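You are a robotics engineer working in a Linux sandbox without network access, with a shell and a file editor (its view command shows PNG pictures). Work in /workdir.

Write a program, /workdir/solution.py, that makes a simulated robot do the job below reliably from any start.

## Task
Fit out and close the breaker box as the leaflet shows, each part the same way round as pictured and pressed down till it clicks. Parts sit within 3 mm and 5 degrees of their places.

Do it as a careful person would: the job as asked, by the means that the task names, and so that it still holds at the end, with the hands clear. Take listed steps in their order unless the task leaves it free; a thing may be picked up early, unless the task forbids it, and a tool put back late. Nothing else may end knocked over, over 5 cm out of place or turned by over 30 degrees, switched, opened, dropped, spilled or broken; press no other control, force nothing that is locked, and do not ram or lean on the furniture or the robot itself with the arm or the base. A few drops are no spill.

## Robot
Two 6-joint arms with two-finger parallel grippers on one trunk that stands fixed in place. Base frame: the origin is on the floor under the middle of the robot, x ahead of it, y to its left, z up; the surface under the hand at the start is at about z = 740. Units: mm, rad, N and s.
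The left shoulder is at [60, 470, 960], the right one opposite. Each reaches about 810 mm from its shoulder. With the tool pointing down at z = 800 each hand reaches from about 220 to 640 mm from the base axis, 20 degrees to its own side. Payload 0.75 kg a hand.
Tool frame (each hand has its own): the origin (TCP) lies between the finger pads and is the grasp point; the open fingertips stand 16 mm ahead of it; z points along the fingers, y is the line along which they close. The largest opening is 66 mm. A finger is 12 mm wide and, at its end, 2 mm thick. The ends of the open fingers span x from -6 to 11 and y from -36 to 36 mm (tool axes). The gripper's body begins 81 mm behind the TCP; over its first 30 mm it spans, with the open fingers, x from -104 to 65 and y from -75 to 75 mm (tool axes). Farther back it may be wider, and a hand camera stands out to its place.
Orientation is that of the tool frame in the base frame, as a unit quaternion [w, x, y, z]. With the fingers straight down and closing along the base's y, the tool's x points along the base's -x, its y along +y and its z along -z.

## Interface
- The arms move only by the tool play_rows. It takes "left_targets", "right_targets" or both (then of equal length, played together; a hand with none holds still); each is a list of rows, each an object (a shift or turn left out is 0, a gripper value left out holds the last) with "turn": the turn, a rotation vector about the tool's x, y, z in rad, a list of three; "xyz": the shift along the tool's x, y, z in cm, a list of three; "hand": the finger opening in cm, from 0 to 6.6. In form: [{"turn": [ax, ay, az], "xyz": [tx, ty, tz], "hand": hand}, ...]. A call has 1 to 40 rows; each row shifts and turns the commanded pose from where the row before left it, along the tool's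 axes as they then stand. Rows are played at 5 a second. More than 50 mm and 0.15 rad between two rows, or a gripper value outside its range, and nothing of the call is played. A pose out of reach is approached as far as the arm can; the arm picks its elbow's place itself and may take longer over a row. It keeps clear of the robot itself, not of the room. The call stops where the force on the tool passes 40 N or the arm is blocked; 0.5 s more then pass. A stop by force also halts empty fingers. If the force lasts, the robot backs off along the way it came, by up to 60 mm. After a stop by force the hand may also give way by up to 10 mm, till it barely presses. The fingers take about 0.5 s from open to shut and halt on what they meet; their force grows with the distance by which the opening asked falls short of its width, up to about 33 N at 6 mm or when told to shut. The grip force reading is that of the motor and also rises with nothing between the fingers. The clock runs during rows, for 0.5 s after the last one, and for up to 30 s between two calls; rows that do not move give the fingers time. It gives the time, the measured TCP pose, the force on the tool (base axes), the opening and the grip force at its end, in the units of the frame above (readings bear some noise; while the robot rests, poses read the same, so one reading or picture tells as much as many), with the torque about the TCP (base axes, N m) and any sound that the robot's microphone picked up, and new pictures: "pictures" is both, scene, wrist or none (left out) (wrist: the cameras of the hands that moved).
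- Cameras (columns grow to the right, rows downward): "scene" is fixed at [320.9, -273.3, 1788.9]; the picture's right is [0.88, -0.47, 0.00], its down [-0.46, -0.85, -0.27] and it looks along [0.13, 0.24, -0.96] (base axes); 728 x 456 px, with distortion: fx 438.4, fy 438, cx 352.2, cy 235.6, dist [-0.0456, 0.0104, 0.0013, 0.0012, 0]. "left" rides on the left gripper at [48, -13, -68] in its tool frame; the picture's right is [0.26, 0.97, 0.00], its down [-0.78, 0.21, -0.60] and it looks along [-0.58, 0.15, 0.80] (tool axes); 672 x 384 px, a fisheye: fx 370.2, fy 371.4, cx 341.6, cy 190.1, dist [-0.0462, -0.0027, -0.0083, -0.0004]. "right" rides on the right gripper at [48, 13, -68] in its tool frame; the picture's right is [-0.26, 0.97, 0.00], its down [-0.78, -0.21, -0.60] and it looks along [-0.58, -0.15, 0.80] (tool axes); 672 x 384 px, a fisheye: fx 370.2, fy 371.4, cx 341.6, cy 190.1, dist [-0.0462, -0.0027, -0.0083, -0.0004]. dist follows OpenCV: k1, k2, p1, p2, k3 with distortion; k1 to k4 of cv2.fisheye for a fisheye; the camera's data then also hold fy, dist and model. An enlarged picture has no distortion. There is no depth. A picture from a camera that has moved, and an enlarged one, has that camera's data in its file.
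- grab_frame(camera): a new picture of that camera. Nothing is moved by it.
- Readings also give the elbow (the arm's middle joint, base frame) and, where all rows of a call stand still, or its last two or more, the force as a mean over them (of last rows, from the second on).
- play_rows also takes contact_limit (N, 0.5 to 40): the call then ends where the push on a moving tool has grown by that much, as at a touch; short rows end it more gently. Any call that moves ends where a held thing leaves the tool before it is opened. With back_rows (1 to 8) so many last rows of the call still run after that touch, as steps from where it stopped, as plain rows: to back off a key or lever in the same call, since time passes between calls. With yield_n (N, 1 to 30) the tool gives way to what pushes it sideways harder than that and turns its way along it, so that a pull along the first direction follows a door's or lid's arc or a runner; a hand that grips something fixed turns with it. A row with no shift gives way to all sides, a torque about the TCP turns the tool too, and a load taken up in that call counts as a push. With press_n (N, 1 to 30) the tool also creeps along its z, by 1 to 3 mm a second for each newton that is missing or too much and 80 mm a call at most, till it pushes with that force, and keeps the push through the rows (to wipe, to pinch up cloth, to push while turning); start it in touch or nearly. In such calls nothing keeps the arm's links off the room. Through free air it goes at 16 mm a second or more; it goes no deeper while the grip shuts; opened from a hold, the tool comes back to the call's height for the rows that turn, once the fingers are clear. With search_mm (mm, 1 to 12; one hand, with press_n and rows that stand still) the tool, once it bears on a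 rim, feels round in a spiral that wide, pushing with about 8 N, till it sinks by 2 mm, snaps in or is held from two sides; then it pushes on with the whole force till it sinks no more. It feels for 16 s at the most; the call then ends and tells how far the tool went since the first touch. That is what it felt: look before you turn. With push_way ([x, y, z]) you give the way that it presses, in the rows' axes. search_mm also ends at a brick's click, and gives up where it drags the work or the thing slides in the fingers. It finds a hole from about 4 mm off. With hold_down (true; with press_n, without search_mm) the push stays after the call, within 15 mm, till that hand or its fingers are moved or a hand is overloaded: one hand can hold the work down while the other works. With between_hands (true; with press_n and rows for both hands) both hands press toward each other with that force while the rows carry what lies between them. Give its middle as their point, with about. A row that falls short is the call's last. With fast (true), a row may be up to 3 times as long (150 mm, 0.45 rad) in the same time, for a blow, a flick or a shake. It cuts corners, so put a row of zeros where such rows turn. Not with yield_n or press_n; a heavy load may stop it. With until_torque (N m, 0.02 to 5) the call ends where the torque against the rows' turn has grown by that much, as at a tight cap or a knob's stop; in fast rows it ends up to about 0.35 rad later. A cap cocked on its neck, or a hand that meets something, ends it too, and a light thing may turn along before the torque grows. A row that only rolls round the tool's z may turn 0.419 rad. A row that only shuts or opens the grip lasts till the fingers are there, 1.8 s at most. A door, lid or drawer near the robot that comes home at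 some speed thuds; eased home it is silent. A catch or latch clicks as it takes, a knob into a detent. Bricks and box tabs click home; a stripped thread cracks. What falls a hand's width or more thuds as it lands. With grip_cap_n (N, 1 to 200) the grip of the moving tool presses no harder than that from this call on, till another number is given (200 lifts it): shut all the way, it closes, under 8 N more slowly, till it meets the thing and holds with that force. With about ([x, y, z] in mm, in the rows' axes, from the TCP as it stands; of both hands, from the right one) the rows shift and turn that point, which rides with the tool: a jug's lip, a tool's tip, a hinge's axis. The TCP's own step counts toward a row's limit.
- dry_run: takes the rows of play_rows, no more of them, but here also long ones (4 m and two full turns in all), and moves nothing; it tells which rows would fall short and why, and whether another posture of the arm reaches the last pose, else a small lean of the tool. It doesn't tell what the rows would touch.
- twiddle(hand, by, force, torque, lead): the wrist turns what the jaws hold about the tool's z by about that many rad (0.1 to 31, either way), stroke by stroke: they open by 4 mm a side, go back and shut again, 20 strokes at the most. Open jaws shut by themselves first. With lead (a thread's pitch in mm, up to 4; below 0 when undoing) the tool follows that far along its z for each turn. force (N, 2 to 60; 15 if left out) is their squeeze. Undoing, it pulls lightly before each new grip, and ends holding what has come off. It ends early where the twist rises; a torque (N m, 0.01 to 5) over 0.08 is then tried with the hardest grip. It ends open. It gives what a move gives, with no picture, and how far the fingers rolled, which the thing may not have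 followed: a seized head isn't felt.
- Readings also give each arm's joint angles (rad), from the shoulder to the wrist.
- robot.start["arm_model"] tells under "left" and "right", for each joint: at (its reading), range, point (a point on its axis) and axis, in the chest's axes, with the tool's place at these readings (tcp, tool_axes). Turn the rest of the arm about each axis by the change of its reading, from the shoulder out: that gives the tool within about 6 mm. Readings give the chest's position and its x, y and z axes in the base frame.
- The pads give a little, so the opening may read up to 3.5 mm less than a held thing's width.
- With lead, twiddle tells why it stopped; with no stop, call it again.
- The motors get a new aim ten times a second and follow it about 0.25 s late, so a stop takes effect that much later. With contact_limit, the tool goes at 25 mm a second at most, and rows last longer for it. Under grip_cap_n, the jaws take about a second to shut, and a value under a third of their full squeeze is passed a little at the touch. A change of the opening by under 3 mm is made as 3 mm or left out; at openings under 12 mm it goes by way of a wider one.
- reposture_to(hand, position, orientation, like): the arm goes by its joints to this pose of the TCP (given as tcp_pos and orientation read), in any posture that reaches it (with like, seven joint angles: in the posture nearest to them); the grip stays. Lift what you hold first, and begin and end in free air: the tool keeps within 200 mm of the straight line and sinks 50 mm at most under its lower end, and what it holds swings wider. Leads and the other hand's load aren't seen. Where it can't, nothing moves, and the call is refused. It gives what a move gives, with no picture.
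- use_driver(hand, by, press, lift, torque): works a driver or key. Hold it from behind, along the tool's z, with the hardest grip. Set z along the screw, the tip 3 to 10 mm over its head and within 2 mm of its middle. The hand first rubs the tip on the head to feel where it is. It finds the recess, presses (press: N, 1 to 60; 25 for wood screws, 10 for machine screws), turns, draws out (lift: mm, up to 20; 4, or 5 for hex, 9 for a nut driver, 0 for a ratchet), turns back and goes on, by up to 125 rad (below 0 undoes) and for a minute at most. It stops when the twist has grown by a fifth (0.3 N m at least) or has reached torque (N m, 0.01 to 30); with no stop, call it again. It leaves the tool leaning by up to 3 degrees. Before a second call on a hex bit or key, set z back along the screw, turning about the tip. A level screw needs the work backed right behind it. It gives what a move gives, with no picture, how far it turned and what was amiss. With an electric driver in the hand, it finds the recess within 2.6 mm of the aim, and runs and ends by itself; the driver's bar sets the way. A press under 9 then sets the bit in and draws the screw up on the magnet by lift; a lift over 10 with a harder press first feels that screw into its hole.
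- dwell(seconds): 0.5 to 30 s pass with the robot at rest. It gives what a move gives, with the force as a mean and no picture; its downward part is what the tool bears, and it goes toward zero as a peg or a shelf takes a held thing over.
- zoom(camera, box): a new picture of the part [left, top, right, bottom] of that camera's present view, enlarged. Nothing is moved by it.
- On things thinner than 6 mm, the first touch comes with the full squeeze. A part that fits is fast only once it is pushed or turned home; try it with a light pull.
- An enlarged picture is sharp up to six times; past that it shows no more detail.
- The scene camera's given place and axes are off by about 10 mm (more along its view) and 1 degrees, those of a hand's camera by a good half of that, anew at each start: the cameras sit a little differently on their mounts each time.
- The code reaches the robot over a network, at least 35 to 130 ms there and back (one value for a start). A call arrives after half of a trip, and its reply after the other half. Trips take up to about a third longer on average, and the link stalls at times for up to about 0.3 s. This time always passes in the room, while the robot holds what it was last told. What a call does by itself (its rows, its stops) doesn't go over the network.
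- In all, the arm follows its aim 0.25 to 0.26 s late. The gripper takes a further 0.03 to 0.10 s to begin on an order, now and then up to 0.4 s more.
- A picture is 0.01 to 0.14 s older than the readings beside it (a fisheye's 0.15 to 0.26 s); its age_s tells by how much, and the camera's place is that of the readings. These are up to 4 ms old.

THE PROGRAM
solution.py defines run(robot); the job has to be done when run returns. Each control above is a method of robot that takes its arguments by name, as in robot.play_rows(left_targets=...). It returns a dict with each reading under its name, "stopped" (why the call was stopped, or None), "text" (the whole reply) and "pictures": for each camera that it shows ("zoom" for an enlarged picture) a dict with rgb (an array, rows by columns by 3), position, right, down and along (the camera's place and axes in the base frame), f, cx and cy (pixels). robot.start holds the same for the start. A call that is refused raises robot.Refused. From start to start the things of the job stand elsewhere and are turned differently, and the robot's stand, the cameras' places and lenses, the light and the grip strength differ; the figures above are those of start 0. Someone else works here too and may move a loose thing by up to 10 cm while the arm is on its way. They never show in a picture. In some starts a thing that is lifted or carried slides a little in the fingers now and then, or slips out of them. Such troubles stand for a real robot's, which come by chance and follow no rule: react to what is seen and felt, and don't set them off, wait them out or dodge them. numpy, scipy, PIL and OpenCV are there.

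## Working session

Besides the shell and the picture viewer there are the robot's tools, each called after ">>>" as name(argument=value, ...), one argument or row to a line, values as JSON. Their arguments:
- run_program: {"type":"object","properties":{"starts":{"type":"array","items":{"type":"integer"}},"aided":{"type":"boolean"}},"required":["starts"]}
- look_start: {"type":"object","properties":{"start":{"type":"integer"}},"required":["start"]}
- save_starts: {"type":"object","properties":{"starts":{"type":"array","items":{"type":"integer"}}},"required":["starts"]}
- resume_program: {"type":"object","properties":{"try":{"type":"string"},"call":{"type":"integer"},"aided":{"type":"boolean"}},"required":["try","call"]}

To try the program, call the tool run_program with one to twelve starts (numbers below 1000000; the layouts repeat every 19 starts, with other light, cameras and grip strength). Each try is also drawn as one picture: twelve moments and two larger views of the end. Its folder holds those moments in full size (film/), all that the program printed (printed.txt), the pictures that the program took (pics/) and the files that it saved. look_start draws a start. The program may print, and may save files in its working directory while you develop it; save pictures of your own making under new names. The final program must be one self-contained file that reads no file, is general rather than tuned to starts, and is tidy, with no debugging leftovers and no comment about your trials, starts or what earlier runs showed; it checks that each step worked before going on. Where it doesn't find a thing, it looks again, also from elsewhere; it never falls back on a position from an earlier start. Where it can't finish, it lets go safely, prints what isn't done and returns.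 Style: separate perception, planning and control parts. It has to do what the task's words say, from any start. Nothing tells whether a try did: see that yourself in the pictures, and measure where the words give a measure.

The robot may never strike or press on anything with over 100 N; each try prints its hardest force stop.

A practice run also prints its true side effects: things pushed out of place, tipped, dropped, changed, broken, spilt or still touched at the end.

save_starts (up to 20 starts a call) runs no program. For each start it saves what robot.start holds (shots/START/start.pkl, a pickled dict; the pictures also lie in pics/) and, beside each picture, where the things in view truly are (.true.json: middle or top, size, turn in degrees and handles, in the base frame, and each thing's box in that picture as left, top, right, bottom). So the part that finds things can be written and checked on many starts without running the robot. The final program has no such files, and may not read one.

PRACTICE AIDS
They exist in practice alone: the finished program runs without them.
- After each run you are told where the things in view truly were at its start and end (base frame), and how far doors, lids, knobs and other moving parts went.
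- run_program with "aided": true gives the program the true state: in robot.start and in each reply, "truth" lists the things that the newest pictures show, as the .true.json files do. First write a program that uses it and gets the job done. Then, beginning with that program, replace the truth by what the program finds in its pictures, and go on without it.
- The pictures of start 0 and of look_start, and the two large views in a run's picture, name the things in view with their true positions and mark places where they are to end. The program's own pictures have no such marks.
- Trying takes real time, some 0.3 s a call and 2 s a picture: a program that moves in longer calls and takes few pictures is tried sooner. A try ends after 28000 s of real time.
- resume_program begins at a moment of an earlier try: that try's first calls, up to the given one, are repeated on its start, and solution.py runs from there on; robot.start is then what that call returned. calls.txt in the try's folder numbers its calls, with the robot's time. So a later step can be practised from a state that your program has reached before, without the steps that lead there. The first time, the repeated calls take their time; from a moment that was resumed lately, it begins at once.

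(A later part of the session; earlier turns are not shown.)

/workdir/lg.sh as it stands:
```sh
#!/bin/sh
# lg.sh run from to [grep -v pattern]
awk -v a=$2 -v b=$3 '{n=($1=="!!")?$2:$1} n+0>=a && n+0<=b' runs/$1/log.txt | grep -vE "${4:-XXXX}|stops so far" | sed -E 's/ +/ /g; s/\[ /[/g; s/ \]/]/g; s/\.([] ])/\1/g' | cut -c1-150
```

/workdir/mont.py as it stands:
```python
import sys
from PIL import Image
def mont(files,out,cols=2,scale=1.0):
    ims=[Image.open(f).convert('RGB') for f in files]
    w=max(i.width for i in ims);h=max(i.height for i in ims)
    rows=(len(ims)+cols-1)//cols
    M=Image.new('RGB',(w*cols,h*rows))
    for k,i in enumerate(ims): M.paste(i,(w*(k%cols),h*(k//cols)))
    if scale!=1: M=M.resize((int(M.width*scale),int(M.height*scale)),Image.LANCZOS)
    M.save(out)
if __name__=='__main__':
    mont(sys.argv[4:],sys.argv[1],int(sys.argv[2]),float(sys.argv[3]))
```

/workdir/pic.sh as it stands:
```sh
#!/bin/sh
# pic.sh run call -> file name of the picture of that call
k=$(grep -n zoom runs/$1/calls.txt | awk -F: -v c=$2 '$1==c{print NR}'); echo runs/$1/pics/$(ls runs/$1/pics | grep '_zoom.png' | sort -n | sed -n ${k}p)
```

```bash
cd /workdir && ./lg.sh 025_start73 60 420 "glance|held|  fit|lower|travel|stray" | cut -c1-135
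```

```text
60 station costs [1 99 99 99 1 99 99 99 99 99 99 2 8 99 99] [0 3 99 99 1 10 99 99 99 99 99 1 2 99 99] [0 1 4 99 1 3 5 8 11 99 99 1 1 99
60 ===== t=80 real=102 cpu=19 mem=258 cable entry
62 base? 0.57 0.53 [-0.2 -0.2 0] <base [55 -0 19] t0> v62
66 lying <cable e [-122 -251 10] t2/0 err [-0.3 -1.1 0.7] dy1> v66 right 34.00 4.83
71 at grasp [-1.3 -0.4 -1.5] [-3.4 -1.7 0.3]
72 gripped 34.00 33.10 [-1.3 -0.4 -1.4]
73 lifted 30 [0.9 2.1 31.4]
75 carrying <cable e [-120 -248 41] t3/1 err [0.8 -0.5 -0.5] dy0> v75
75 shift in hand [-0.1 -0.1 0.1 -0.1 0.8 0]
75 put False [-97.5 -118.5 -0.2] [0 0 1]
79 carrying <cable e [-97 -118 20] t0/2 err [0.4 0.1 -0.5] dy1> v79
79 lined up [0.9 0.6 -0.3]
95 lying <cable e [-99 -119 9] t1/0 err [0.2 0.1 0.2] dy0> v95 left 14.00 1.70
99 at grasp [0.3 0.9 -1.3] [2.8 -1.7 2.3]
100 gripped 14.00 13.00 [0.3 0.1 -0.5]
101 lifted 30 [0.3 -0 30.6]
103 carrying <cable e [-97 -119 42] t1/0 err [0.6 -1.1 -0.2] dy-0> v103
103 shift in hand [0.2 0.1 0.1 0.7 1.2 -0.6]
103 put True [-21.1 60.3 6.1] [0 -0 1]
108 carrying <cable e [-20 61 40] t2/1 err [-0 0.4 -0.3] dy0> v108
109 lined up [0.8 -0.4 0.5]
119 press 10.00 [0.3 -0.3 0.7] [5.4 -2.9 12.8] 13.00
 !! 120 ['heard: snap'] None
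120 press 14.00 [0.8 -0.2 -0.5] [4.4 -3.3 15.7] 13.00
123 ===== t=171 real=187 cpu=25 mem=258 cable entry
125 base? 0.58 0.54 [-0.4 -0.8 0] <base [55 0 19] t0> v125
134 at grasp [-1.2 0.7 -1.3] [-10 6.2 5.1]
135 gripped 3.00 2.60 [-0.2 0.2 -0.6]
136 haul [0 0 0] [-1.3 -0.6 -2] [-19.9 9.1 3.1] 2.60
137 haul [0.8 0.3 1.2] [0.2 -0.8 1] [-2.3 0.9 0.6] 2.60
138 haul [0.8 0.3 1.2] [3.2 1.7 -0.1] [17.4 -8.9 -7.9] 2.60
139 haul [-1.1 -0.7 1.3] [1 2.1 -0.9] [15.8 -8.5 -9] 2.60
140 haul [-1.7 -1.9 1.8] [-1.2 1 -0.2] [-3.7 1.7 -5.3] 2.60
141 haul [-1.7 -1.9 1.8] [-0.9 -0.3 1] [15.2 -8.4 -8.3] 2.60
146 dragged <base [-18 0 23] t3/3 err [0.1 0.5 -0.1] dy0> v146
147 base? 0.58 0.54 [-0.3 -0.3 0] <base [-18 0 23] t3/3 err [-0.2 0.1 -0.1] dy-0> v147
155 lying <cable e [-152 -168 8] t92/90 err [-0.1 -0 1.3]> v155 right 34.00 7.59
159 at grasp [-0.8 -0.5 -0.6] [2.9 1.7 -7.4]
160 gripped 34.00 33.40 [1 0.4 1]
161 lifted 30 [0.1 1.3 31.2]
163 carrying <cable e [-151 -166 41] t93/90 err [-0 0.6 2]> v163
163 shift in hand [-0.2 -0.2 0.2 -0.5 0.3 0]
163 put False [-103.2 -258 6.9] [1 0 0]
167 carrying <cable e [-111 -253 18] t89/88 err [0.5 -0.4 0.9]> v167
167 lined up [0.5 0 -1.1]
180 lying <cable e [-110 -254 7] t88/90 err [1 -0.9 0.3]> v180 right 34.00 4.38
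184 at grasp [-0.2 -1.1 -1] [-4.6 -7.4 3.1]
185 gripped 34.00 33.10 [0.2 -1 -0.7]
186 lifted 30 [-0.1 1.7 30.4]
188 carrying <cable e [-110 -252 38] t89/90 err [0.1 -0.4 0]> v188
188 shift in hand [-0.5 -0.3 -0 -0.1 1.1 0.1]
188 put False [-129 -112.5 -0.2] [0 0 1]
193 carrying <cable e [-128 -111 21] t1/1 err [0.2 0 0.4] dy-0> v193
193 lined up [1.1 1.6 0.6]
206 lying <cable e [-130 -112 9] t1/0 err [-0.6 0.8 -0.4] dy-1> v206 right 14.00 0.29
210 at grasp [-0.8 -0.5 -0.8] [-5.8 -4 4]
211 gripped 14.00 13.00 [0 0.3 -0.2]
212 lifted 30 [1 0.5 32.8]
214 carrying <cable e [-129 -112 42] t1/2 err [0.2 1.4 0.4] dy1> v214
214 shift in hand [0.3 -0.1 0.6 0 -1 -0.2]
214 put True [-94.8 -59.7 14] [0.1 0 1]
219 carrying <cable e [-95 -58 46] t3/2 err [0 3.1 0.4] dy2> v219
220 lined up [0.3 -0.2 1]
230 press 10.00 [-1 -0.5 -3.5] [1 3.5 9.6] 13.00
 !! 231 ['heard: pop'] None
231 press 14.00 [-1.4 -0 -5.2] [8.5 5.8 14.3] 13.00
232 press 18.00 [-0.5 -1.2 -5.9] [-5.2 -4.3 21.6] 13.00
233 press 22.00 [-1 -0.2 -5.8] [6.3 3.3 23.1] 13.00
234 press 26.00 [-0.3 -0.8 -6.3] [-4.2 -2.9 28.7] 13.00
235 press 30.00 [-1.2 -0.2 -6.5] [9.2 6.2 28.9] 13.00
253 press 10.00 [-0.9 -0.2 -7.7] [-3.8 2.3 12.7] 0.00
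254 press 13.83 [-0.9 -0.2 -7.7] [-2.2 2.1 16.1] 0.00
255 press 17.67 [-0.5 0.2 -7.7] [-2.9 2.3 18.6] 0.00
 !! 256 ['heard: snap'] None
256 press 21.50 [-0.9 0.9 -9.1] [-0.7 1.1 20.2] 0.00
269 press 10.00 [-1.6 -0 -10.1] [3.2 -3.7 8.9] 0.00
270 press 13.83 [-1.8 -0.2 -10] [-2.1 1 16.3] 0.00
271 press 17.67 [-2.1 -0.5 -10] [6.1 -7 19.1] 0.00
272 press 21.50 [-1.3 0.3 -10.1] [-1 0.7 20.5] 0.00
273 press 25.33 [-1.9 -0.1 -10.1] [-1.2 2.3 23.2] 0.00
274 press 29.17 [-1.9 -0.1 -10.1] [8.7 -8.6 25.6] 0.00
275 press 33.00 [-1.3 0.5 -10.2] [10 -11.9 27.7] 0.00
289 press 10.00 [-0.3 0.9 -9.9] [0.2 1.2 10.1] 0.00
290 press 13.83 [-0.4 0.9 -10.4] [-6 4.8 16] 0.00
291 press 17.67 [-0.2 1.2 -10.4] [0.8 -0.8 20.6] 0.00
292 press 21.50 [-0.2 1.2 -10.4] [4.6 -2.6 23.8] 0.00
293 press 25.33 [-0.2 1.2 -10.4] [-3.7 4.2 25.2] 0.00
294 press 29.17 [0.1 0.7 -10.6] [2 -1.8 31.6] 0.00
295 press 33.00 [-0.1 1.2 -10.6] [5.6 -4.5 34.1] 0.00
308 press 10.00 [-1.3 -0.9 -9.3] [1.1 -0.8 9.2] 0.00
309 press 13.83 [-1.2 1.8 -10.4] [-2.6 4.1 17.5] 0.00
310 press 17.67 [-0.9 2.1 -10.4] [-1.6 0.6 20.1] 0.00
311 press 21.50 [-0.8 2.3 -10.4] [-2 2.7 22.6] 0.00
312 press 25.33 [-1 2.5 -10.7] [2.3 -1.6 27.5] 0.00
313 press 29.17 [-0.8 3.3 -10.9] [4.8 -3.7 31.3] 0.00
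314 press 33.00 [-1 3.4 -11] [0.4 -1.1 35.9] 0.00
316 SETBACK the cable entry does not click
323 base? 0.55 0.51 [-0.5 -0 0] <base [-19 0 23] t3> v323
332 survey v332 <cover [70 -280 30] t0/0 err [0.1 -0.5 0.3] dy-0> <main sw [148 310 18] t90/90 err [-0.2 -1 -0.3]> <safety [148 223 18]
334 base? 0.56 0.51 [-0.5 -0 0] <base [-19 0 23] t3> v334
339 lying <cable e [-96 -56 20] t7/3 err [-0.5 4.9 -1.7] dy3> v339 left 14.00 2.03
347 lying <cable e [-95 -61 20] t5/3 err [-0.1 0.1 -1.5] dy0> v347 left 14.00 0.68
351 at grasp [0.2 0.6 -1.3] [-5.8 3.7 3.3]
352 gripped 14.00 13.00 [0 0.2 -1]
353 lifted 15 [-2.8 1.6 8]
354 lifted 30 [-3.7 1.7 20.4]
356 carrying <cable e [-99 -59 41] t6/8 err [-0.7 -0.4 -1.1] dy0> v356
356 shift in hand [-0.3 -0 -0 -0.2 1.2 -0.3]
356 put True [-95.3 -60.7 13.3] [0 -0 1]
360 carrying <cable e [-95 -60 47] t4/6 err [-0.2 -0.1 -0.9] dy0> v360
365 lined up [-0.1 -0.6 -0.6]
374 press 10.00 [-2.1 -1.1 -3.9] [3.3 -3.3 9.4] 13.00
375 press 14.00 [-2.3 0.1 -7.5] [-1.9 0.7 15.8] 13.20
376 press 18.00 [-1.9 -0 -7.5] [-3.9 4.1 23.4] 13.20
377 press 22.00 [-2.2 -0.4 -7.5] [6.9 -3.7 24.9] 13.20
378 press 26.00 [-2.4 -0.3 -7.3] [1.8 -4 27.5] 13.20
379 press 30.00 [-1.9 -0.1 -7.5] [6.7 -3.4 29.6] 13.20
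383 base? 0.54 0.51 [-2 -0 0.1] <base [-21 0 23] t3/5 err [2 -0.7 -13.2] dy0> v383
385 carrying <cable e [-100 -59 39] t4/5 err [0 -0.1 -1.7] dy1> v385
385 put False [-129 -112.5 17.8] [0 0 -1]
392 carrying <cable e [-127 -115 28] t176/11 err [0.6 -2.1 2.3] dy-2> v392
398 carrying <cable e [-127 -116 29] t177/10 err [1 -2.2 3.5] dy-1> v398
406 lined up [1.9 -3.1 7]
419 absent <cable e [-127 -115 9] t180/11 err [-1.9 -0.9 -17.2] dy-1> v419
419 SETBACK the cable entry is not where it was
```

```bash
cd /workdir && ./lg.sh 025_start73 219 316 "held|  fit|stray|press" | cut -c1-150; ls runs/025_start73 | head -80 | tr '\n' ' '; grep -n "heard" runs/025_start73/log.txt | head -20
```

```text
219 glance right 0.45 609 [0.6 0.2 0.2] base [-19.1 0.7 3.9] [-0 2.8 -0]
219 carrying <cable e [-95 -58 46] t3/2 err [0 3.1 0.4] dy2> v219
220 lined up [0.3 -0.2 1]
221 lower 20.24 [0.3 -0.1 19.2] [-4.9 -3.1 3.4]
222 lower 17.46 [0.5 -0.3 17.4] [-4 -3.6 3.1]
223 lower 14.68 [0.5 -0.8 13.7] [-6.2 -4.2 4.7]
224 lower 11.90 [-0.5 -0.2 11] [-11.3 -7.3 4.8]
225 lower 9.12 [0 0.1 9.6] [-6.2 -4.9 5.3]
226 lower 6.34 [-1.5 0.7 5.6] [-9.5 -6.8 4.3]
227 lower 3.56 [-2 0.3 2] [-6.9 -5.6 4.3]
228 lower 0.78 [0.2 0.7 2.2] [4.6 3.3 0.2]
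229 lower -2.00 [0.6 1.3 0.3] [3 0.5 3.5]
 !! 231 ['heard: pop'] None
241 travel right [-0.2 -0.5 2.6] reach 372.62
244 travel left [-0.1 0.5 -1.8] reach 531.54
246 glance left 0.49 535 [-0.1 -0.1 0.4] base [-19.7 0 3.9] [-0 2.8 0.2]
247 lower 7.40 [-0.2 -0.4 7.7] [-5.9 6.4 4.3]
248 lower 4.52 [-0.2 -0.6 4] [-4.5 4.9 3.6]
249 lower 1.64 [-0.1 -0.8 2] [-3 3.9 3.8]
250 lower -1.24 [0.2 -1.2 -0.5] [-2.8 2.4 4]
251 lower -4.12 [0 -1.1 -3.3] [-2.8 2.5 4.5]
252 lower -7.00 [-0.7 -0.3 -7.1] [-6.8 8.4 2.9]
 !! 256 ['heard: snap'] None
261 glance left 0.51 553 [-0.1 0.8 -1.2] base [-19.7 -0 3.8] [-0 2.7 0.4]
262 lower 10.28 [-0.6 -0.8 9.4] [-5.9 7.1 2.9]
263 lower 7.40 [-0.7 -0.7 7.7] [-4.9 5.2 3.9]
264 lower 4.52 [-0.8 -0.7 4.4] [-5.2 3.9 3.2]
265 lower 1.64 [-0.8 -0.8 1.8] [-4.2 4 3.3]
266 lower -1.24 [-0.6 -1 -0.8] [-4 3.9 3.6]
267 lower -4.12 [-0.6 -1 -3.4] [-4.9 4 3.6]
268 lower -7.00 [-0.5 -1.2 -6.5] [-4.7 3.5 4.7]
280 travel left [1.1 0.3 -0.6] reach 522.36
282 glance left 0.45 406 [-0.3 0.3 -0.2] base [-19.6 -0.3 3.8] [-0 2.7 0.5]
283 lower 8.64 [1.7 -0 10.4] [-0.1 -0.1 3.6]
284 lower 6.03 [2.2 -0.4 7.9] [0.9 -1.6 3.8]
285 lower 3.43 [-1.4 1.6 0.9] [-9.7 7.4 1.2]
285 lower 0.82 [-1.4 1.6 0.9] [-9.7 7.4 1.2]
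286 lower -1.79 [0 -0.4 -2.4] [-2.5 2 3]
287 lower -4.39 [-0.2 -0.3 -5] [-4.3 3 3.5]
288 lower -7.00 [0.4 -0.7 -6.5] [-2.6 1.7 3.9]
300 travel left [-0.1 0.4 -2.2] reach 532.54
302 glance left 0.50 516 [-0.4 -0.5 -0.3] base [-19.7 0.1 3.8] [-0 2.7 0.6]
303 lower 6.72 [-0.8 0.4 4.8] [-2.4 2.7 2.8]
303 lower 3.97 [-0.8 0.4 4.8] [-2.4 2.7 2.8]
304 lower 1.23 [1.6 -0.8 3] [2.8 -1.9 3.5]
305 lower -1.51 [0.6 -0.5 -0.2] [1.4 -0.9 2.6]
306 lower -4.26 [-0.5 0.6 -5.9] [-6.7 8.1 3.7]
307 lower -7.00 [-1.2 -0.6 -7.3] [-6.7 6 4.9]
316 SETBACK the cable entry does not click
calls.txt film film.png job123.pkl job60.pkl job726.pkl joints.txt log.txt pics printed.txt s0032.pkl s0062.pkl s0066.pkl s0075.pkl s0079.pkl s0095.pkl s0103.pkl s0108.pkl s0125.pkl s0146.pkl s0147.pkl s0155.pkl s0163.pkl s0167.pkl s0180.pkl s0188.pkl s0193.pkl s0206.pkl s0214.pkl s0219.pkl s0323.pkl s0332.pkl s0334.pkl s0339.pkl s0347.pkl s0356.pkl s0360.pkl s0383.pkl s0385.pkl s0392.pkl s0398.pkl s0419.pkl s0426.pkl s0441.pkl s0443.pkl s0462.pkl s0463.pkl s0467.pkl s0474.pkl s0487.pkl s0489.pkl s0501.pkl s0506.pkl s0510.pkl s0511.pkl s0516.pkl s0535.pkl s0544.pkl s0546.pkl s0551.pkl s0560.pkl s0568.pkl s0599.pkl s0609.pkl s0611.pkl s0626.pkl s0634.pkl s0636.pkl s0653.pkl s0661.pkl s0663.pkl s0679.pkl s0687.pkl s0689.pkl s0706.pkl s0714.pkl s0716.pkl s0730.pkl s0744.pkl s0752.pkl 88:   !! 120 ['heard: snap'] None
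188:   !! 231 ['heard: pop'] None
206:   !! 256 ['heard: snap'] None
405:   !! 561 ['heard: pop'] None
```

```bash
cd /workdir && grep -H "pop" runs/0[12]*/log.txt | cut -c1-140 | head -40; grep -h "lifted 15" runs/025*/log.txt
```

```text
runs/018_start6/log.txt:   !! 638 ['heard: pop'] None
runs/019_start38/log.txt:   !! 878 ['heard: snap, pop'] None
runs/019_start39/log.txt:   !! 805 ['heard: snap, pop'] None
runs/019_start39/log.txt:   !! 806 ['heard: pop'] None
runs/019_start39/log.txt:   !! 1465 ['heard: snap, pop'] None
runs/019_start40/log.txt:   !! 483 ['heard: pop'] None
runs/019_start40/log.txt:   !! 523 ['heard: pop'] None
runs/019_start41/log.txt:   !! 1106 ['heard: pop, pop'] None
runs/019_start42/log.txt:   !! 446 ['heard: pop'] None
runs/019_start42/log.txt:   !! 645 ['heard: pop, pop'] None
runs/019_start43/log.txt:   !! 765 ['heard: snap, pop'] None
runs/019_start46/log.txt:   !! 1082 ['heard: pop'] None
runs/019_start48/log.txt:   !! 437 ['heard: snap, pop'] None
runs/023_start49/log.txt:   !! 629 ['heard: snap, pop'] None
runs/023_start52/log.txt:   !! 626 ['heard: pop, pop'] None
runs/023_start52/log.txt:   !! 850 ['heard: pop'] None
runs/023_start52/log.txt:   !! 854 ['heard: snap, pop'] None
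runs/023_start52/log.txt:   !! 928 ['heard: snap, pop'] None
runs/023_start56/log.txt:   !! 871 ['heard: pop'] None
runs/023_start56/log.txt:   !! 932 ['heard: pop'] None
runs/023_start56/log.txt:   !! 1056 ['heard: pop'] None
runs/023_start64/log.txt:   !! 417 ['heard: snap, pop, pop'] None
runs/023_start66/log.txt:   !! 960 ['heard: snap, pop'] None
runs/023_start66/log.txt:   !! 1075 ['heard: pop'] None
runs/023_start66/log.txt:   !! 1139 ['heard: snap, pop'] None
runs/024_start68/log.txt:   !! 637 ['heard: pop'] None
runs/024_start68/log.txt:   !! 740 ['heard: pop'] None
runs/024_start68/log.txt:   !! 808 ['heard: snap, pop'] None
runs/024_start69/log.txt:   !! 1228 ['heard: snap, pop'] None
runs/024_start74/log.txt:   !! 834 ['heard: pop'] None
runs/025_start37/log.txt:   !! 827 ['heard: pop, pop'] None
runs/025_start54/log.txt:   !! 765 ['heard: pop'] None
runs/025_start54/log.txt:   !! 937 ['heard: pop'] None
runs/025_start54/log.txt:   !! 1092 ['heard: snap, pop'] None
runs/025_start57/log.txt:   !! 595 ['heard: pop'] None
runs/025_start57/log.txt:   !! 720 ['heard: pop'] None
runs/025_start57/log.txt:   !! 756 ['heard: snap, pop'] None
runs/025_start57/log.txt:   !! 858 ['heard: snap, pop'] None
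runs/025_start62/log.txt:   !! 501 ['heard: pop'] None
runs/025_start62/log.txt:   !! 1790 ['heard: pop, pop'] None
353   lifted 15 [-2.8  1.6  8. ]
557   lifted 15 [-2.6 -1.4  6.2]
```

```bash
cd /workdir && for r in 54 57 37 62; do echo "--- $r"; grep -E "=====|heard|SETBACK" runs/025_start$r/log.txt | sed -E 's/ real=.*mem=[0-9]+//; s/ None//; s/ +/ /g' | tr '\n' ';' | cut -c1-2600; echo; done
```

```text
--- 54
66 ===== t=86 cable entry; !! 128 ['heard: snap'];131 ===== t=186 cable entry; !! 240 ['heard: snap'];243 ===== t=347 neutral bar; !! 299 ['heard: snap'];302 ===== t=435 earth bar; !! 444 ['heard: snap'];447 ===== t=671 main switch; !! 573 ['heard: snap'];576 ===== t=844 safety switch; !! 690 ['heard: snap'];693 ===== t=1030 orange breaker; !! 728 ['heard: snap'];731 ===== t=1075 black breaker; !! 764 ['heard: snap']; !! 765 ['heard: pop']; !! 766 ['heard: snap'];767 ===== t=1118 black breaker; !! 834 ['heard: snap'];837 ===== t=1206 green breaker; !! 898 ['heard: snap'];901 ===== t=1288 green breaker; !! 937 ['heard: pop']; !! 938 ['heard: snap']; !! 1000 ['heard: snap'];1002 ===== t=1403 busbar;1039 SETBACK the fingers were held up; !! 1092 ['heard: snap, pop']; !! 1093 ['heard: snap'];1096 ===== t=1534 cover; !! 1148 ['heard: snap'];1150 ===== t=1629 blanking plate; !! 1187 ['heard: snap'];1190 ===== t=1696 blanking plate; !! 1260 ['heard: snap'];1263 ===== t=1778 nest;

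--- 57
67 ===== t=90 cable entry; !! 102 ['heard: snap'];105 ===== t=142 cable entry; !! 167 ['heard: snap'];170 ===== t=233 neutral bar; !! 341 ['heard: snap'];344 ===== t=499 earth bar; !! 380 ['heard: snap'];383 ===== t=565 main switch; !! 469 ['heard: snap'];472 ===== t=718 safety switch; !! 560 ['heard: snap'];563 ===== t=862 orange breaker; !! 594 ['heard: snap']; !! 595 ['heard: pop']; !! 596 ['heard: snap'];597 ===== t=910 black breaker; !! 633 ['heard: snap'];636 ===== t=958 black breaker; !! 719 ['heard: snap']; !! 720 ['heard: pop']; !! 721 ['heard: snap'];722 ===== t=1123 green breaker; !! 756 ['heard: snap, pop']; !! 757 ['heard: snap'];760 ===== t=1167 green breaker; !! 822 ['heard: snap'];825 ===== t=1277 busbar; !! 858 ['heard: snap, pop']; !! 859 ['heard: snap'];862 ===== t=1324 cover; !! 911 ['heard: snap'];913 ===== t=1390 blanking plate; !! 944 ['heard: snap'];947 ===== t=1437 blanking plate; !! 1021 ['heard: snap'];1024 ===== t=1518 nest;

--- 37
71 ===== t=89 cable entry; !! 243 ['heard: snap'];246 ===== t=370 cable entry; !! 440 ['heard: snap'];443 ===== t=672 neutral bar; !! 529 ['heard: snap'];532 ===== t=830 earth bar; !! 563 ['heard: snap'];566 ===== t=892 main switch; !! 652 ['heard: snap'];655 ===== t=1058 safety switch; !! 688 ['heard: snap'];691 ===== t=1102 orange breaker; !! 732 ['heard: snap'];735 ===== t=1158 black breaker; !! 771 ['heard: snap'];774 ===== t=1205 black breaker; !! 827 ['heard: pop, pop']; !! 828 ['heard: snap']; !! 841 ['heard: snap']; !! 903 ['heard: snap'];905 ===== t=1388 green breaker; !! 970 ['heard: snap'];973 ===== t=1487 green breaker; !! 1031 ['heard: snap'];1034 ===== t=1593 busbar; !! 1070 ['heard: snap'];1073 ===== t=1654 cover; !! 1123 ['heard: snap'];1125 ===== t=1746 blanking plate; !! 1157 ['heard: snap'];1160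 ===== t=1803 blanking plate; !! 1188 ['heard: snap'];1191 ===== t=1845 nest;

--- 62
65 ===== t=85 cable entry; !! 127 ['heard: snap'];130 ===== t=183 cable entry; !! 195 ['heard: snap'];198 ===== t=284 neutral bar; !! 290 ['heard: snap'];293 ===== t=445 earth bar; !! 357 ['heard: snap'];360 ===== t=542 main switch; !! 393 ['heard: snap'];396 ===== t=597 safety switch; !! 455 ['heard: snap'];458 ===== t=674 orange breaker; !! 500 ['heard: snap']; !! 501 ['heard: pop']; !! 502 ['heard: snap'];503 ===== t=723 black breaker; !! 538 ['heard: snap'];541 ===== t=768 black breaker;585 SETBACK the left arm was stopped: stopped in row 5 (left hand): the held thing left the tool; the commanded pose is now the measured one;784 SETBACK no black breaker is to be seen;981 SETBACK no black breaker is to be seen;1184 SETBACK no black breaker is to be seen;1387 SETBACK no black breaker is to be seen;1594 SETBACK no black breaker is to be seen; !! 1732 ['heard: snap'];1735 ===== t=1713 green breaker; !! 1790 ['heard: pop, pop']; !! 1791 ['heard: snap, snap']; !! 1800 ['heard: snap'];1803 ===== t=1838 green breaker; !! 1868 ['heard: snap'];1871 ===== t=1962 busbar; !! 1907 ['heard: snap'];1910 ===== t=2022 cover; !! 1961 ['heard: snap'];1963 ===== t=2113 blanking plate; !! 1997 ['heard: snap'];2000 ===== t=2173 blanking plate; !! 2035 ['heard: snap'];2038 ===== t=2227 nest;
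```

```bash
cd /workdir && python3 mont.py tmp/m.png 2 0.7 $(./pic.sh 025_start73 219) $(./pic.sh 025_start73 246) $(./pic.sh 025_start73 261) $(./pic.sh 025_start73 282) $(./pic.sh 025_start73 302) $(./pic.sh 025_start73 323); tail -30 runs/025_start73/printed.txt | cut -c1-200
```

```text
Setback: the cable entry does not click
Setback: the cable entry is not where it was
Setback: the cable entry is not where it was
Setback: the fingers did not take hold as planned
Setback: the fingers were held up
Setback: the fingers were held up
Setback: the fingers were held up
Setback: the fingers were held up
Setback: the fingers were held up
Setback: the fingers were held up
Giving up: too many setbacks.
Setback: the fingers were held up
Setback: the fingers were held up
Setback: the fingers were held up
Setback: the fingers were held up
Setback: the fingers were held up
Setback: the fingers were held up
Setback: the fingers were held up
Setback: the fingers were held up
Setback: the fingers were held up
Setback: the fingers were held up
Not done: fitting the cable entry, fitting the neutral bar, fitting the earth bar, fitting the main switch, fitting the safety switch, fitting the orange breaker, fitting the black breaker, fitting th
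```

View /workdir/tmp/m.png

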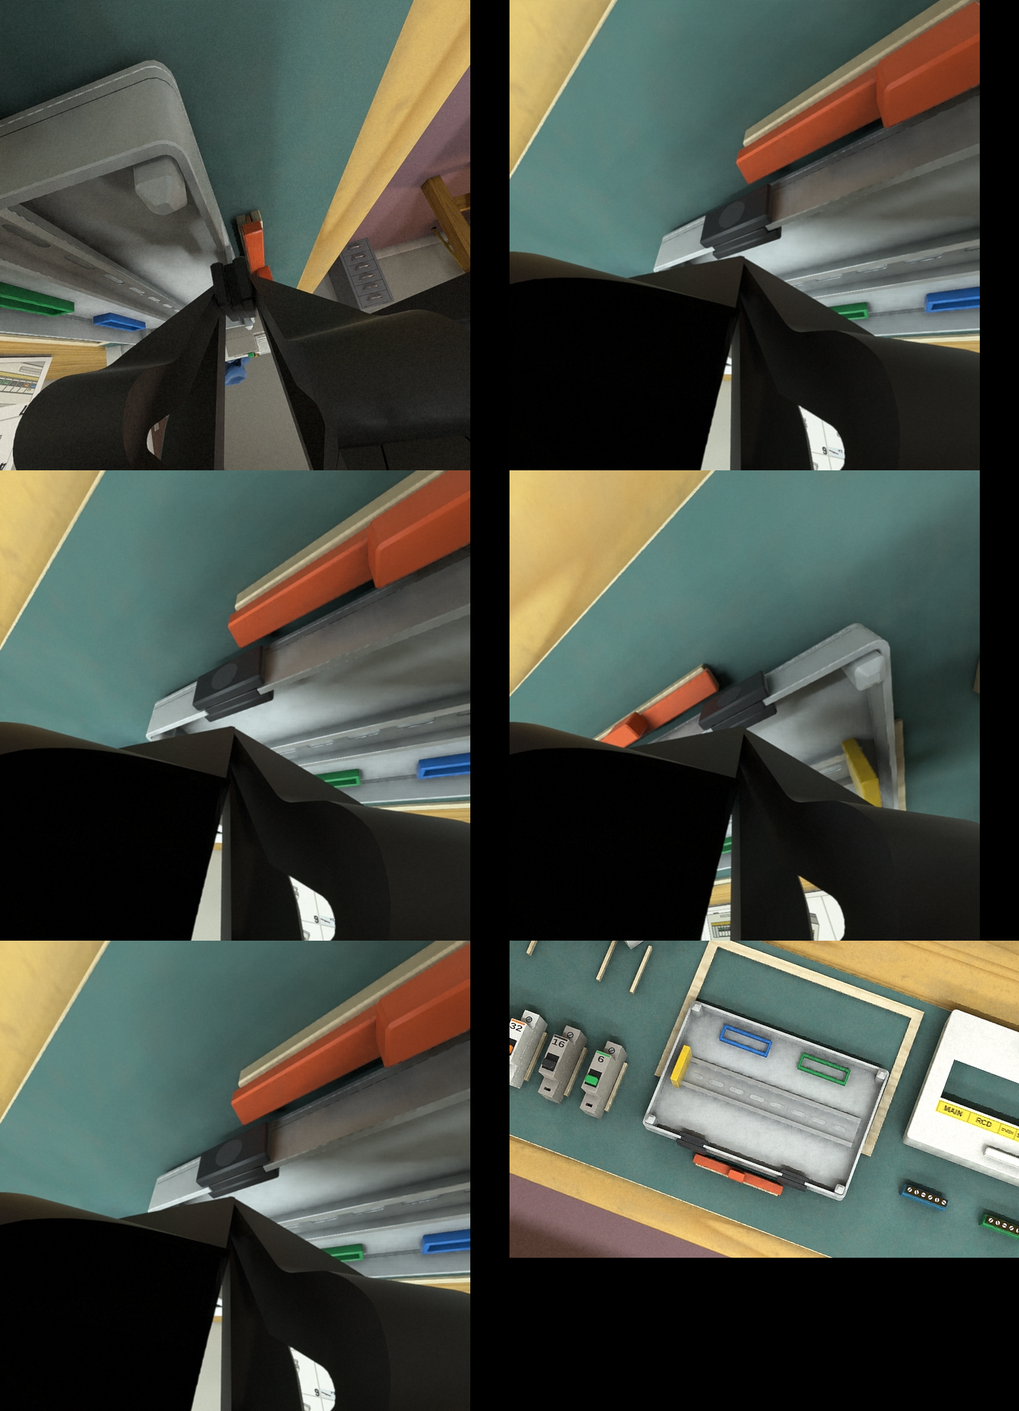

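```bash
cd /workdir && cat src/g_plan.py
```

```text
# ======================================================================================
# Planning
# ======================================================================================

TIP = np.array([2.7, 0, 14])  # where the fingers pinch, in the tool's frame
LONGEST_REACH = 586           # from shoulder to wrist


def tool_at(point, closing, approach):
    """The tool's pose with its tip at a point."""
    return pose(point, np.stack([np.cross(closing, approach), closing, approach], -1)) @ pose(-TIP)


def leaning_tool(point, bearing, lean, roll):
    """The tool pointing down and by lean toward the bearing, rolled about itself (all in degrees)."""
    turn = rot(Z * bearing * DEG) @ rot(-Y * lean * DEG) @ rot(-Z * roll * DEG)
    return tool_at(point, turn[:, 1], -turn[:, 2])


def finger_cloud():
    levels = (16.5, 14, 11, 7, 3, -2, -8, -15, -23, -32, -42, -52, -64)
    sections = {-77: (-21, 22, 6, 30), -51: (-26, 28, 6, 30), -20: (-15, 19, 4, 21), 16.5: (-2.3, 7.7, 0.1, 2)}
    points = []
    for z in levels:
        x0, x1, y0, y1 = (np.interp(z, list(sections), column) for column in zip(*sections.values()))
        points += itertools.product(np.linspace(x0, x1, 3 if z > 0 else 5), (y0, y1), [z])
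    return np.vstack([np.array(points) * (1, side, 1) for side in (-1, 1)])


FINGER_CLOUD = finger_cloud()
BODY_CLOUD = np.vstack([np.r_[s.vertices, scatter_points(s, 1 / 400)[0]] for s in gripper_solids()])


def finger_points(tools, openings):
    x, y, z = apply_all(tools, FINGER_CLOUD)
    outward = np.float32(np.sign(FINGER_CLOUD[:, 1]) * np.reshape(openings, (-1, 1)) / 2)
    return [c + outward * np.float32(tools[:, i, 1:2]) for i, c in enumerate((x, y, z))]


def within_solids(points, solids, margin):
    inside = False
    for solid in solids:
        low, high = solid.vertices.min(0) - margin, solid.vertices.max(0) + margin
        inside = inside | np.all([(c > a) & (c < b) for c, a, b in zip(points, low, high)], axis=0).any(1)
    return inside


class Grasps(NamedTuple):
    """Tool poses in a part's frame, and the width and the cost of each."""
    tools: np.ndarray
    widths: np.ndarray
    costs: np.ndarray
    caution: float = 1

    @property
    def tips(self):
        return self.tools[:, :3] @ np.r_[TIP, 1]


@functools.cache
def grasps_of(shape):
    """The grasps that pinch two opposite faces."""
    pad = np.array([(x, 0, z) for x in (-1, 2.7, 6.4) for z in np.arange(5, 16.5)])
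    rows = []
    for axis, (low, high) in shape.grips:
        closing, u, v = np.roll(np.eye(3), -axis, 0)
        middle, half = (low + high) / 2, (high - low) / 2
        for a, b, angle, way in itertools.product((0, -1, 1), (0, -1, 1), np.arange(0, 360, 10) * DEG, (1, -1)):
            offset, approach = a * u + b * v, np.cos(angle) * u + np.sin(angle) * v
            if offset @ approach > 0.6:
                continue
            tool = tool_at(middle + offset * np.maximum(half / 2, half - 8), way * closing, approach)
            touching = apply(tool, pad)[(abs(apply(tool, pad) - middle) < half).all(1)]
            if len(touching) > 0.2 * len(pad):
                lever = np.linalg.norm(np.cross(touching.mean(0) - shape.middle, closing))
                rows.append((tool, 2 * half[axis], 2 * (1 - len(touching) / len(pad)) ** 2 + 0.015 * lever))
    tools, widths, costs = map(np.array, zip(*rows))
    free = ~(within_solids(finger_points(tools, widths + 1.5), shape.solids, 0.5)
             | within_solids(finger_points(tools, widths + 10), shape.solids, 0.5)
             | within_solids(apply_all(tools, BODY_CLOUD), shape.solids, 7))
    for margin in (2.5, 4.5):
        costs += 1.5 * within_solids(finger_points(tools, widths + 10), shape.solids, margin)
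    return Grasps(tools[free], widths[free], costs[free])


def posture_costs(arm, tools, caution=1, strain=1):
    """How awkward each pose is for the arm; infinite where it cannot get there and rise from there."""
    q, reach = arm.model.solve(tools)
    raised, raised_reach = arm.model.solve(shifted(tools, 35 * Z))
    low, high = arm.chain.limits.T + caution * np.outer((1, -1), [0.12, 0.03, 0.12, 0.12, 0.12, 0.15])
    good = ((q > low) & (q < high) & (raised > low) & (raised < high) & (abs(raised - q) < 0.55 - 0.2 * caution)).all(-1)
    good &= (reach > 230) & (np.maximum(reach, raised_reach) < LONGEST_REACH + 8 * (1 - caution))
    good &= (q[..., 4] > 0.12 + 0.13 * caution) & (abs(q[..., 3]) < 2.5 - 0.3 * caution)
    cost = (strain * (np.maximum(reach - 530, 0) / 40) ** 2 + 4 * np.maximum(0.5 - q[..., 4], 0)
            + 1.0 * (1 + tools[..., 2, 2]) + 0.03 * q[..., 5] ** 2)
    return np.where(good, cost, np.inf)


class Room:
    """Tells how much room the hand has among the things on the table."""

    MARGINS = ((0.8, 0.7, np.inf), (3, 2, 1.5), (6, 3, 0.4))  # sideways, downward, cost if not kept

    def __init__(self, relief):
        self.relief = relief
        self.layers = [relief.widened(by).ravel() for by in (0.8, 3, 6, 10, 16)]

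    def costs(self, tools, openings):
        x, y, z = finger_points(tools, openings)
        bx, by, bz = apply_all(tools, BODY_CLOUD)
        fingers, body, cost = Relief.cells(x, y), Relief.cells(bx, by), 0
        for i, (sideways, downward, penalty) in enumerate(self.MARGINS):
            tight = ((z - self.layers[i][fingers] < downward).sum(1)
                     + 2 * (bz - self.layers[i + 2][body] < 4 + 2 * sideways).sum(1))
            cost = cost + np.where(tight > 0, penalty * np.minimum(0.5 + tight / 12, 1.6), 0)
        return cost

    def opening(self, tool, width):
        """The widest opening, within reason, that is no tighter a fit than the narrowest."""
        options = np.minimum(width + np.array([16, 11, 6]), 66)
        return options[np.argmin(self.costs(np.array([tool] * 3), options) + (0, 0.5, 1.2))]

    def grasp_costs(self, arms, grasps, places, strain=1):
        """Costs, by place, arm and grasp, of holding a part that lies in each of the places."""
        result = np.full((len(places), len(arms), len(grasps.tools)), np.inf, np.float32)
        strain = np.broadcast_to(strain, len(grasps.tools))
        for row, place in zip(result, places):
            up = place[2, :3] @ grasps.tools[:, :3, :3]
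            some = np.flatnonzero((up[:, 2] < -0.3) & (abs(up[:, 1]) < 0.6))
            tools = place @ grasps.tools[some]
            cost = np.array([posture_costs(arm, tools, grasps.caution, strain[some]) for arm in arms])
            cost += grasps.costs[some] / 2 + 4 * up[some, 1] ** 2
            reached = np.isfinite(cost).any(0)
            row[:, some[reached]] = cost[:, reached] + self.costs(tools[reached], grasps.widths[some[reached]] + 6)
        return result

    def fitting_costs(self, arms, grasps, places):
        """The same for pressing it home, which goes best from over its middle; a stretched arm leans a tall part over."""
        lever, strain = abs(np.cross(grasps.tips, grasps.tools[:, :3, 1])[:, 2]), 1 + (grasps.tips[:, 2] / 40) ** 4
        return 1.5 * self.grasp_costs(arms, grasps, places, strain) + 0.06 * lever + 0.003 * lever ** 2

    def releasing_costs(self, hold, places):
        """The places, each raised by the little that the fingers need to let go there, and their costs."""
        drops = np.array([0, 3, 6, 10])
        costs = np.array([self.grasp_costs([hold.arm], hold.grasps, shifted(places, drop * Z)).ravel() + 3 * drop for drop in drops])
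        return shifted(places, drops[costs.argmin(0), None] * Z), costs.min(0)

    def parking_places(self, shape):
        """Poses in which a part can be put down on the free, flat parts of the board."""
        space = cv2.distanceTransform(np.uint8(abs(self.relief.heights) < 0.5), cv2.DIST_L2, 5) * Relief.CELL
        places, rating, result = Relief.places(), np.minimum(space, 50) + 0.01 * space, []
        while len(result) < 16 and rating.max() > 16:
            spot = places.reshape(-1, 2)[rating.argmax()]
            rating[np.linalg.norm(places - spot, axis=-1) < 55] = 0
            result.append(pose([*spot, 0], shape.parks) @ pose(-shape.middle))
        result = np.concatenate(result)
        x, y, z = apply_all(result, shape.skin)
        result = shifted(result, -z.min(1)[:, None] * Z)[space.ravel()[Relief.cells(x, y)].min(1) > 7]
        rails = (abs(places - BUSBAR_RAILS[:2]) < (9, 56)).all(-1)
        if shape is BUSBAR and (self.relief.heights[rails] < 9).all():
            result = np.concatenate([result, pose(BUSBAR_RAILS, YAWS[::6]) @ pose(-X)])
        return result

    def nearest_place(self, part, hold):
        """A place to put a held part down in."""
        places, costs = self.releasing_costs(hold, np.concatenate(self.parking_places(part.shape) @ part.shape.swaps[:, None]))
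        if np.isinf(costs.min(initial=np.inf)):
            raise Setback(f'there is no place for the {part.shape.name}')
        return places[np.argmin(costs + np.linalg.norm(places[:, :3, 3] - part.middle, axis=1) / 100)]

    def gap_below(self, tool, opening, load):
        x, y, z = apply(tool, hand_cloud(opening, load)).T
        return (z - self.layers[2][Relief.cells(x, y)]).min()

    def headroom(self, tool, opening, load):
        """How far above a pose the hand and its load are well clear of everything."""
        return max(-self.gap_below(tool, opening, load), 0) + 12

    def route(self, arm, goal, opening, lowest):
        """Joint waypoints from where the arm is to the goal: straight up, across, straight down."""
        points, best = hand_cloud(opening, arm.load), (-np.inf, None)
        for height in range(lowest, 240, 20):
            up, down = (rise(arm, tool, height - apply(tool, points)[:, 2].min()) for tool in (arm.tool, goal))
            across = np.linspace(up[-1], down[-1], 40)
            x, y, z = apply_all(np.array([arm.model.forward(q) for q in across]), points)
            best = max(best, ((z - self.layers[4][Relief.cells(x, y)]).min(), (up, down[::-1])), key=lambda r: r[0])
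            if best[0] > 18:
                break
        if best[0] < 0:
            raise Setback('there is no free way for the arm')
        return best[1]


def hand_cloud(opening, load):
    fingers = FINGER_CLOUD + np.sign(FINGER_CLOUD) * Y * opening / 2
    return np.vstack([fingers, BODY_CLOUD] + ([apply(load.local, load.shape.skin)] if load else []))


def within_reach(arm, tool, reach=LONGEST_REACH):
    """The pose drawn in level toward the shoulder as far as need be."""
    wrist = apply(tool, -arm.chain.hand * Z) - arm.model.shoulder[:3, 3]
    out = wrist * (1, 1, 0)
    return shifted(tool, -unit(out) * max(np.linalg.norm(out) - np.sqrt(reach ** 2 - wrist[2] ** 2), 0))


def rise(arm, tool, height):
    """Joint angles along the way up from a pose."""
    heights = np.linspace(0, max(height, 0), int(np.ceil(max(height, 0) / 15)) + 1)
    return [arm.joints_for(within_reach(arm, shifted(tool, h * Z), LONGEST_REACH + 4)) for h in heights]


class Hold(NamedTuple):
    """An arm's grasp on a part."""
    arm: 'Arm'
    grasp: np.ndarray
    width: float
    cost: float

    @property
    def grasps(self):
        return Grasps(self.grasp[None], np.array([self.width]), np.zeros(1), 0.5)


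def cheapest_hold(arms, grasps, costs):
    arm, grasp = np.unravel_index(costs.argmin(), costs.shape)
    return Hold(arms[arm], grasps.tools[grasp], grasps.widths[grasp], costs.min())


class Transfer:
    """The cheapest ways to bring a part to one of some goals.

    Where no single hold does it well, the part is put down on the way, to be taken by another
    grasp or by the other hand.
    """

    DETOUR = 3

    def __init__(self, room, arms, part, goals, pressed):
        self.room, self.arms, self.part, self.shape, self.goals = room, arms, part, part.shape, goals
        self.grasps, self.goal_costs = grasps_of(part.shape), room.fitting_costs if pressed else room.grasp_costs
        self.direct = self.goal_costs(arms, self.grasps, goals).min(0, initial=np.inf)

    def detours(self):
        """The places on the way, the cost of going on from each, and that of going on from each hold."""
        places = self.room.parking_places(self.shape)
        costs, holding = self.room.grasp_costs(self.arms, self.grasps, places), np.float32(self.direct)
        tools = self.grasps.tools
        alike = KDTree(tools.reshape(-1, 16)).query((self.shape.swaps[:, None] @ tools).reshape(-1, len(tools), 16))[1]
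        for _ in range(6):
            onward = (costs + holding).min((1, 2)) + self.DETOUR
            holding = np.minimum(holding, (costs + onward[:, None, None]).min(0, initial=np.inf))[:, alike].min(1)
        return (places @ self.shape.swaps[:, None]).reshape(-1, 4, 4), np.tile(onward, len(alike)), holding

    @property
    def cost(self):
        return self.take(self.part.world).cost

    def needs_both_hands(self):
        taking = self.room.grasp_costs(self.arms, self.grasps, self.part.world[None])[0]
        return np.isfinite(self.direct).any() and np.isinf(taking.min(1) + self.direct.min(1)).all()

    def take(self, placed, like=None):
        """The best hold on the part as it lies; one that resembles the given hold is preferred."""
        costs = self.room.grasp_costs(self.arms, self.grasps, placed[None])[0]
        if like:
            costs[self.arms.index(like.arm)] -= 1.5 * np.exp(-((self.grasps.tools - like.grasp)[:, :3, :3] ** 2).sum((1, 2)))
        for grasp in self.part.missed:
            costs += 3 * np.exp(-((self.grasps.tools - grasp)[:, :3, :3] ** 2).sum((1, 2)) / 2)
        hold = cheapest_hold(self.arms, self.grasps, costs + self.direct)
        if hold.cost > costs.min() + self.direct.min() + self.DETOUR:
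            hold = cheapest_hold(self.arms, self.grasps, costs + self.detours[2])
        return hold

    def put(self, hold):
        """Where the part goes next from a hold, and whether that is a goal."""
        direct = self.goal_costs([hold.arm], hold.grasps, self.goals).ravel()
        if direct.min() > self.direct.min() + self.DETOUR:
            places, costs = self.room.releasing_costs(hold, self.detours[0])
            costs += np.minimum(self.detours[1], 1000)
            if costs.min(initial=np.inf) < direct.min():
                return places[costs.argmin()], False
        if np.isinf(direct.min()):
            raise Setback(f'there is no place for the {self.shape.name}')
        return self.goals[direct.argmin()], True


def tipped(base, rise):
    """The base's pose with its front raised."""
    return base @ pose(78 * X, rot(Y * rise / 156)) @ pose(-78 * X)


def drawn_out(distance):
    """The base's pose when it is drawn toward the robot: it rides on the nest's rim, then on the busbar's rails too."""
    x = NEST[0, 3] - distance
    slope = 0 if distance < 4 else min(4 / max(x + 102, 1), 4 / 81.5)
    return pose([x, 0, 4 - slope * (x + 24) if slope else 0], rot(Y * slope))


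def on_rails(station):
    return station[0, 3] + BASE.low[0] < BUSBAR_RAILS[0]


STATIONS = [drawn_out(distance) for distance in (0, 40, 75, 110, 145)]


def plan_stations(scene):
    """For each line of the leaflet, where the base is to stand so that an arm reaches that place well."""
    costs = np.zeros((len(LEAFLET), len(STATIONS)))
    for column, station in enumerate(STATIONS):
        relief = Relief([Part(BASE, station)], scene.fixtures)
        for row, (shape, place) in enumerate(LEAFLET):
            goal = station @ pose(place)
            ways = Room(relief).fitting_costs(scene.arms, grasps_of(shape)._replace(caution=1.3), goal[None])
            best = np.sort(ways, axis=None)[:6]
            costs[row, column] = max(best[0], np.minimum(best, 12).mean())
            relief = Relief([Part(shape, goal)], relief.heights)
    trace('station costs', *costs.T.clip(0, 99).round().astype(int))
    costs = np.maximum(np.minimum(costs, 50) - 2, 0) ** 2 + (0, 0.05, 0.1, 1.5, 8)
    change = np.array([[6 * (a is not b) + 12 * (on_rails(a) != on_rails(b)) for a in STATIONS] for b in STATIONS])
    ways = [(cost, []) for cost in change[0]]
    for row in costs:
        ways = [min((total + change[old, new] + row[new], way + [new]) for old, (total, way) in enumerate(ways))
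                for new in range(len(STATIONS))]
    way = min((total + back, way) for back, (total, way) in zip(change[0], ways))[1]
    return {line: STATIONS[i] for line, i in zip(LEAFLET, way)}


def transfer_to_seat(scene, part, place, station):
    """How a part would get to its place in the base, were that at a station."""
    here, scene.base.local = scene.base.local, station
    room, scene.base.local = Room(scene.relief(part)), here
    return Transfer(room, scene.arms, part, station @ pose(place) @ part.shape.swaps, True)


def plan_fitting(scene, line, station):
    """The transfer of the part that lies best for a line of the leaflet; one that lies in the base goes first."""
    transfers = [transfer_to_seat(scene, part, line[1], station) for part in scene.loose(line[0])]
    return min(transfers, key=lambda t: min(t.cost, 99) - 100 * swept_by_base(station, t.part.middle[:2], 8))


def plan_other_station(scene, line):
    """A station next to where the base is at which a line can be done, or None."""
    nearest = sorted(STATIONS, key=lambda station: apart(station, scene.base.local)[0])[1:3]
    return next((station for station in nearest if np.isfinite(plan_fitting(scene, line, station).cost)), None)


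def plan_clearing(scene, station, stations):
    """A transfer that has to be made before the base goes to a station, or None.

    A part is moved if it lies in the base's way, or if it has to change hands and the base would leave no room for that.
    """
    for (shape, place), its_station in stations.items():
        for part in scene.loose(shape):
            in_the_way = swept_by_base(station, apply(part.world, shape.skin)[:, :2], 4).any()
            if in_the_way or its_station is station and on_rails(station):
                later = transfer_to_seat(scene, part, place, station)
                if in_the_way or later.needs_both_hands():
                    places, onward, _ = later.detours
                    free = ~swept_by_base(scene.base.local, np.stack(apply_all(places, shape.skin)[:2], -1), 10).any(1)
                    places, onward = places[free], onward[free]
                    for slack in (2, 6, 15) + (np.inf,) * bool(in_the_way):
                        good = places[onward <= onward.min(initial=np.inf) + slack]
                        transfer = Transfer(Room(scene.relief(part)), scene.arms, part, good, False)
                        if np.isfinite(transfer.cost) or np.isinf(slack):
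                            return transfer
    return None


def plan_base_hold(scene, handle, station):
    """A hold on the base, or on the cover on it, that serves both here and at the station."""
    grasps, costs = grasps_of(handle.shape), 0
    for base in (scene.base.local, station):
        carry = base @ inv(scene.base.local)
        fitted = [Part(p.shape, carry @ p.world) for p in scene.parts if scene.base in p.chain() and p is not handle]
        room = Room(Relief(fitted, scene.relief(scene.base).heights))
        costs = costs + room.grasp_costs(scene.arms, grasps, carry @ handle.world[None])[0]
    return cheapest_hold(scene.arms, grasps, costs + 0.05 * abs(grasps.tips[:, 1]))


@functools.cache
def touches():
    """The shut fingers, ending just over the origin at all leans."""
    tools = np.array([leaning_tool(7 * Z, bearing, lean, roll) for bearing in range(-90, 91, 15)
                      for lean in range(0, 61, 10) for roll in (-90, 0, 90)])
    return Grasps(tools, np.full(len(tools), -6), 4 * (1 + tools[:, 2, 2]))


def plan_touch(scene, point):
    """An arm and a pose in which its shut fingers end just over a point."""
    hold = cheapest_hold(scene.arms, touches(), Room(scene.relief()).grasp_costs(scene.arms, touches(), pose(point)[None])[0])
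    return hold._replace(grasp=shifted(hold.grasp, point))


def pushes_on(part):
    """Level pushes on a lying part: where each begins, its stroke, and the pose in which it leaves the part."""
    points = (apply(part.world, part.shape.skin) - part.middle) * (1, 1, 0)
    for (way, side, _), share, length in itertools.product(YAWS.transpose(0, 2, 1), (0.12, 0.5, 0.88), (18, 40)):
        lever = np.interp(share, (0, 1), ((points @ side).min(), (points @ side).max()))
        start = contact = lever * side + (points @ way + 10 * np.maximum(abs(points @ side - lever) - 6, 0)).min() * way
        turn = np.eye(3)
        for _ in range(4):
            turn = rot(np.cross(contact, way * length / 4) / (0.3 * part.shape.radius ** 2 + start @ start)) @ turn
            contact = turn @ start
        start = start + part.middle
        yield start, way * length, pose(start + way * length, turn) @ pose(-start) @ part.world


def plan_nudge(scene, transfer):
    """A push that leaves a part easier to take: the arm, the shut fingers' pose at its start, and its stroke."""
    part, room, best = transfer.part, transfer.room, (np.inf, None)
    starts, strokes, outcomes = map(np.array, zip(*pushes_on(part)))
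    outcomes, around = lay_down(part.shape, outcomes, room.relief.heights)[0], Room(scene.relief())
    middles = outcomes[:, :3] @ np.r_[part.shape.middle, 1]
    costs = np.minimum([transfer.take(outcome).cost for outcome in outcomes], 60)
    costs += 0.3 * np.maximum(middles[:, 2] - part.middle[2] - 2, 0) ** 2
    costs += 0.3 * np.maximum(abs(middles[:, :2]) - (130, 380), 0).sum(1)
    costs += 0.03 * np.min([np.linalg.norm(middles - arm.model.shoulder[:3, 3], axis=1) for arm in scene.arms], axis=0)
    for i, run_up in itertools.product(np.argsort(costs)[:24], (8, 16, 24, 32, 44)):
        way = np.linspace(starts[i] - run_up * unit(strokes[i]), starts[i] + strokes[i] - (run_up - 7) * unit(strokes[i]), 3)
        way[:, 2] = max(room.layers[2][Relief.cells(*way.T[:2])].max(), apply(part.world, part.shape.corners)[:, 2].min() + 2,
                        part.middle[2] - 10)
        total = around.grasp_costs(scene.arms, touches(), pose(way[:1]))[0] + costs[i] + 0.4 * run_up
        if total.min() < best[0]:
            hold = cheapest_hold(scene.arms, touches(), total + room.grasp_costs(scene.arms, touches(), pose(way[1:])).max(0))
            if hold.cost < best[0] and way[0, 2] < part.middle[2] + 2:
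                best = (hold.cost, (hold.arm, shifted(hold.grasp, way[0]), way[-1] - way[0]))
                trace('  nudge?', hold.cost, costs[i], way[0], way[-1] - way[0], hold.grasp[:3, 2])
                plan_nudge.outcome = outcomes[i]  # DEV
    if best[1] is None:
        raise Setback(f'there is no getting at the {part.shape.name}')
    return best[1]


def swept_by_base(station, points, margin):
    """Which of the points (x, y) the base covers at a station."""
    return (abs(points - station[:2, 3]) < BASE.high[:2] + margin).all(-1)
```

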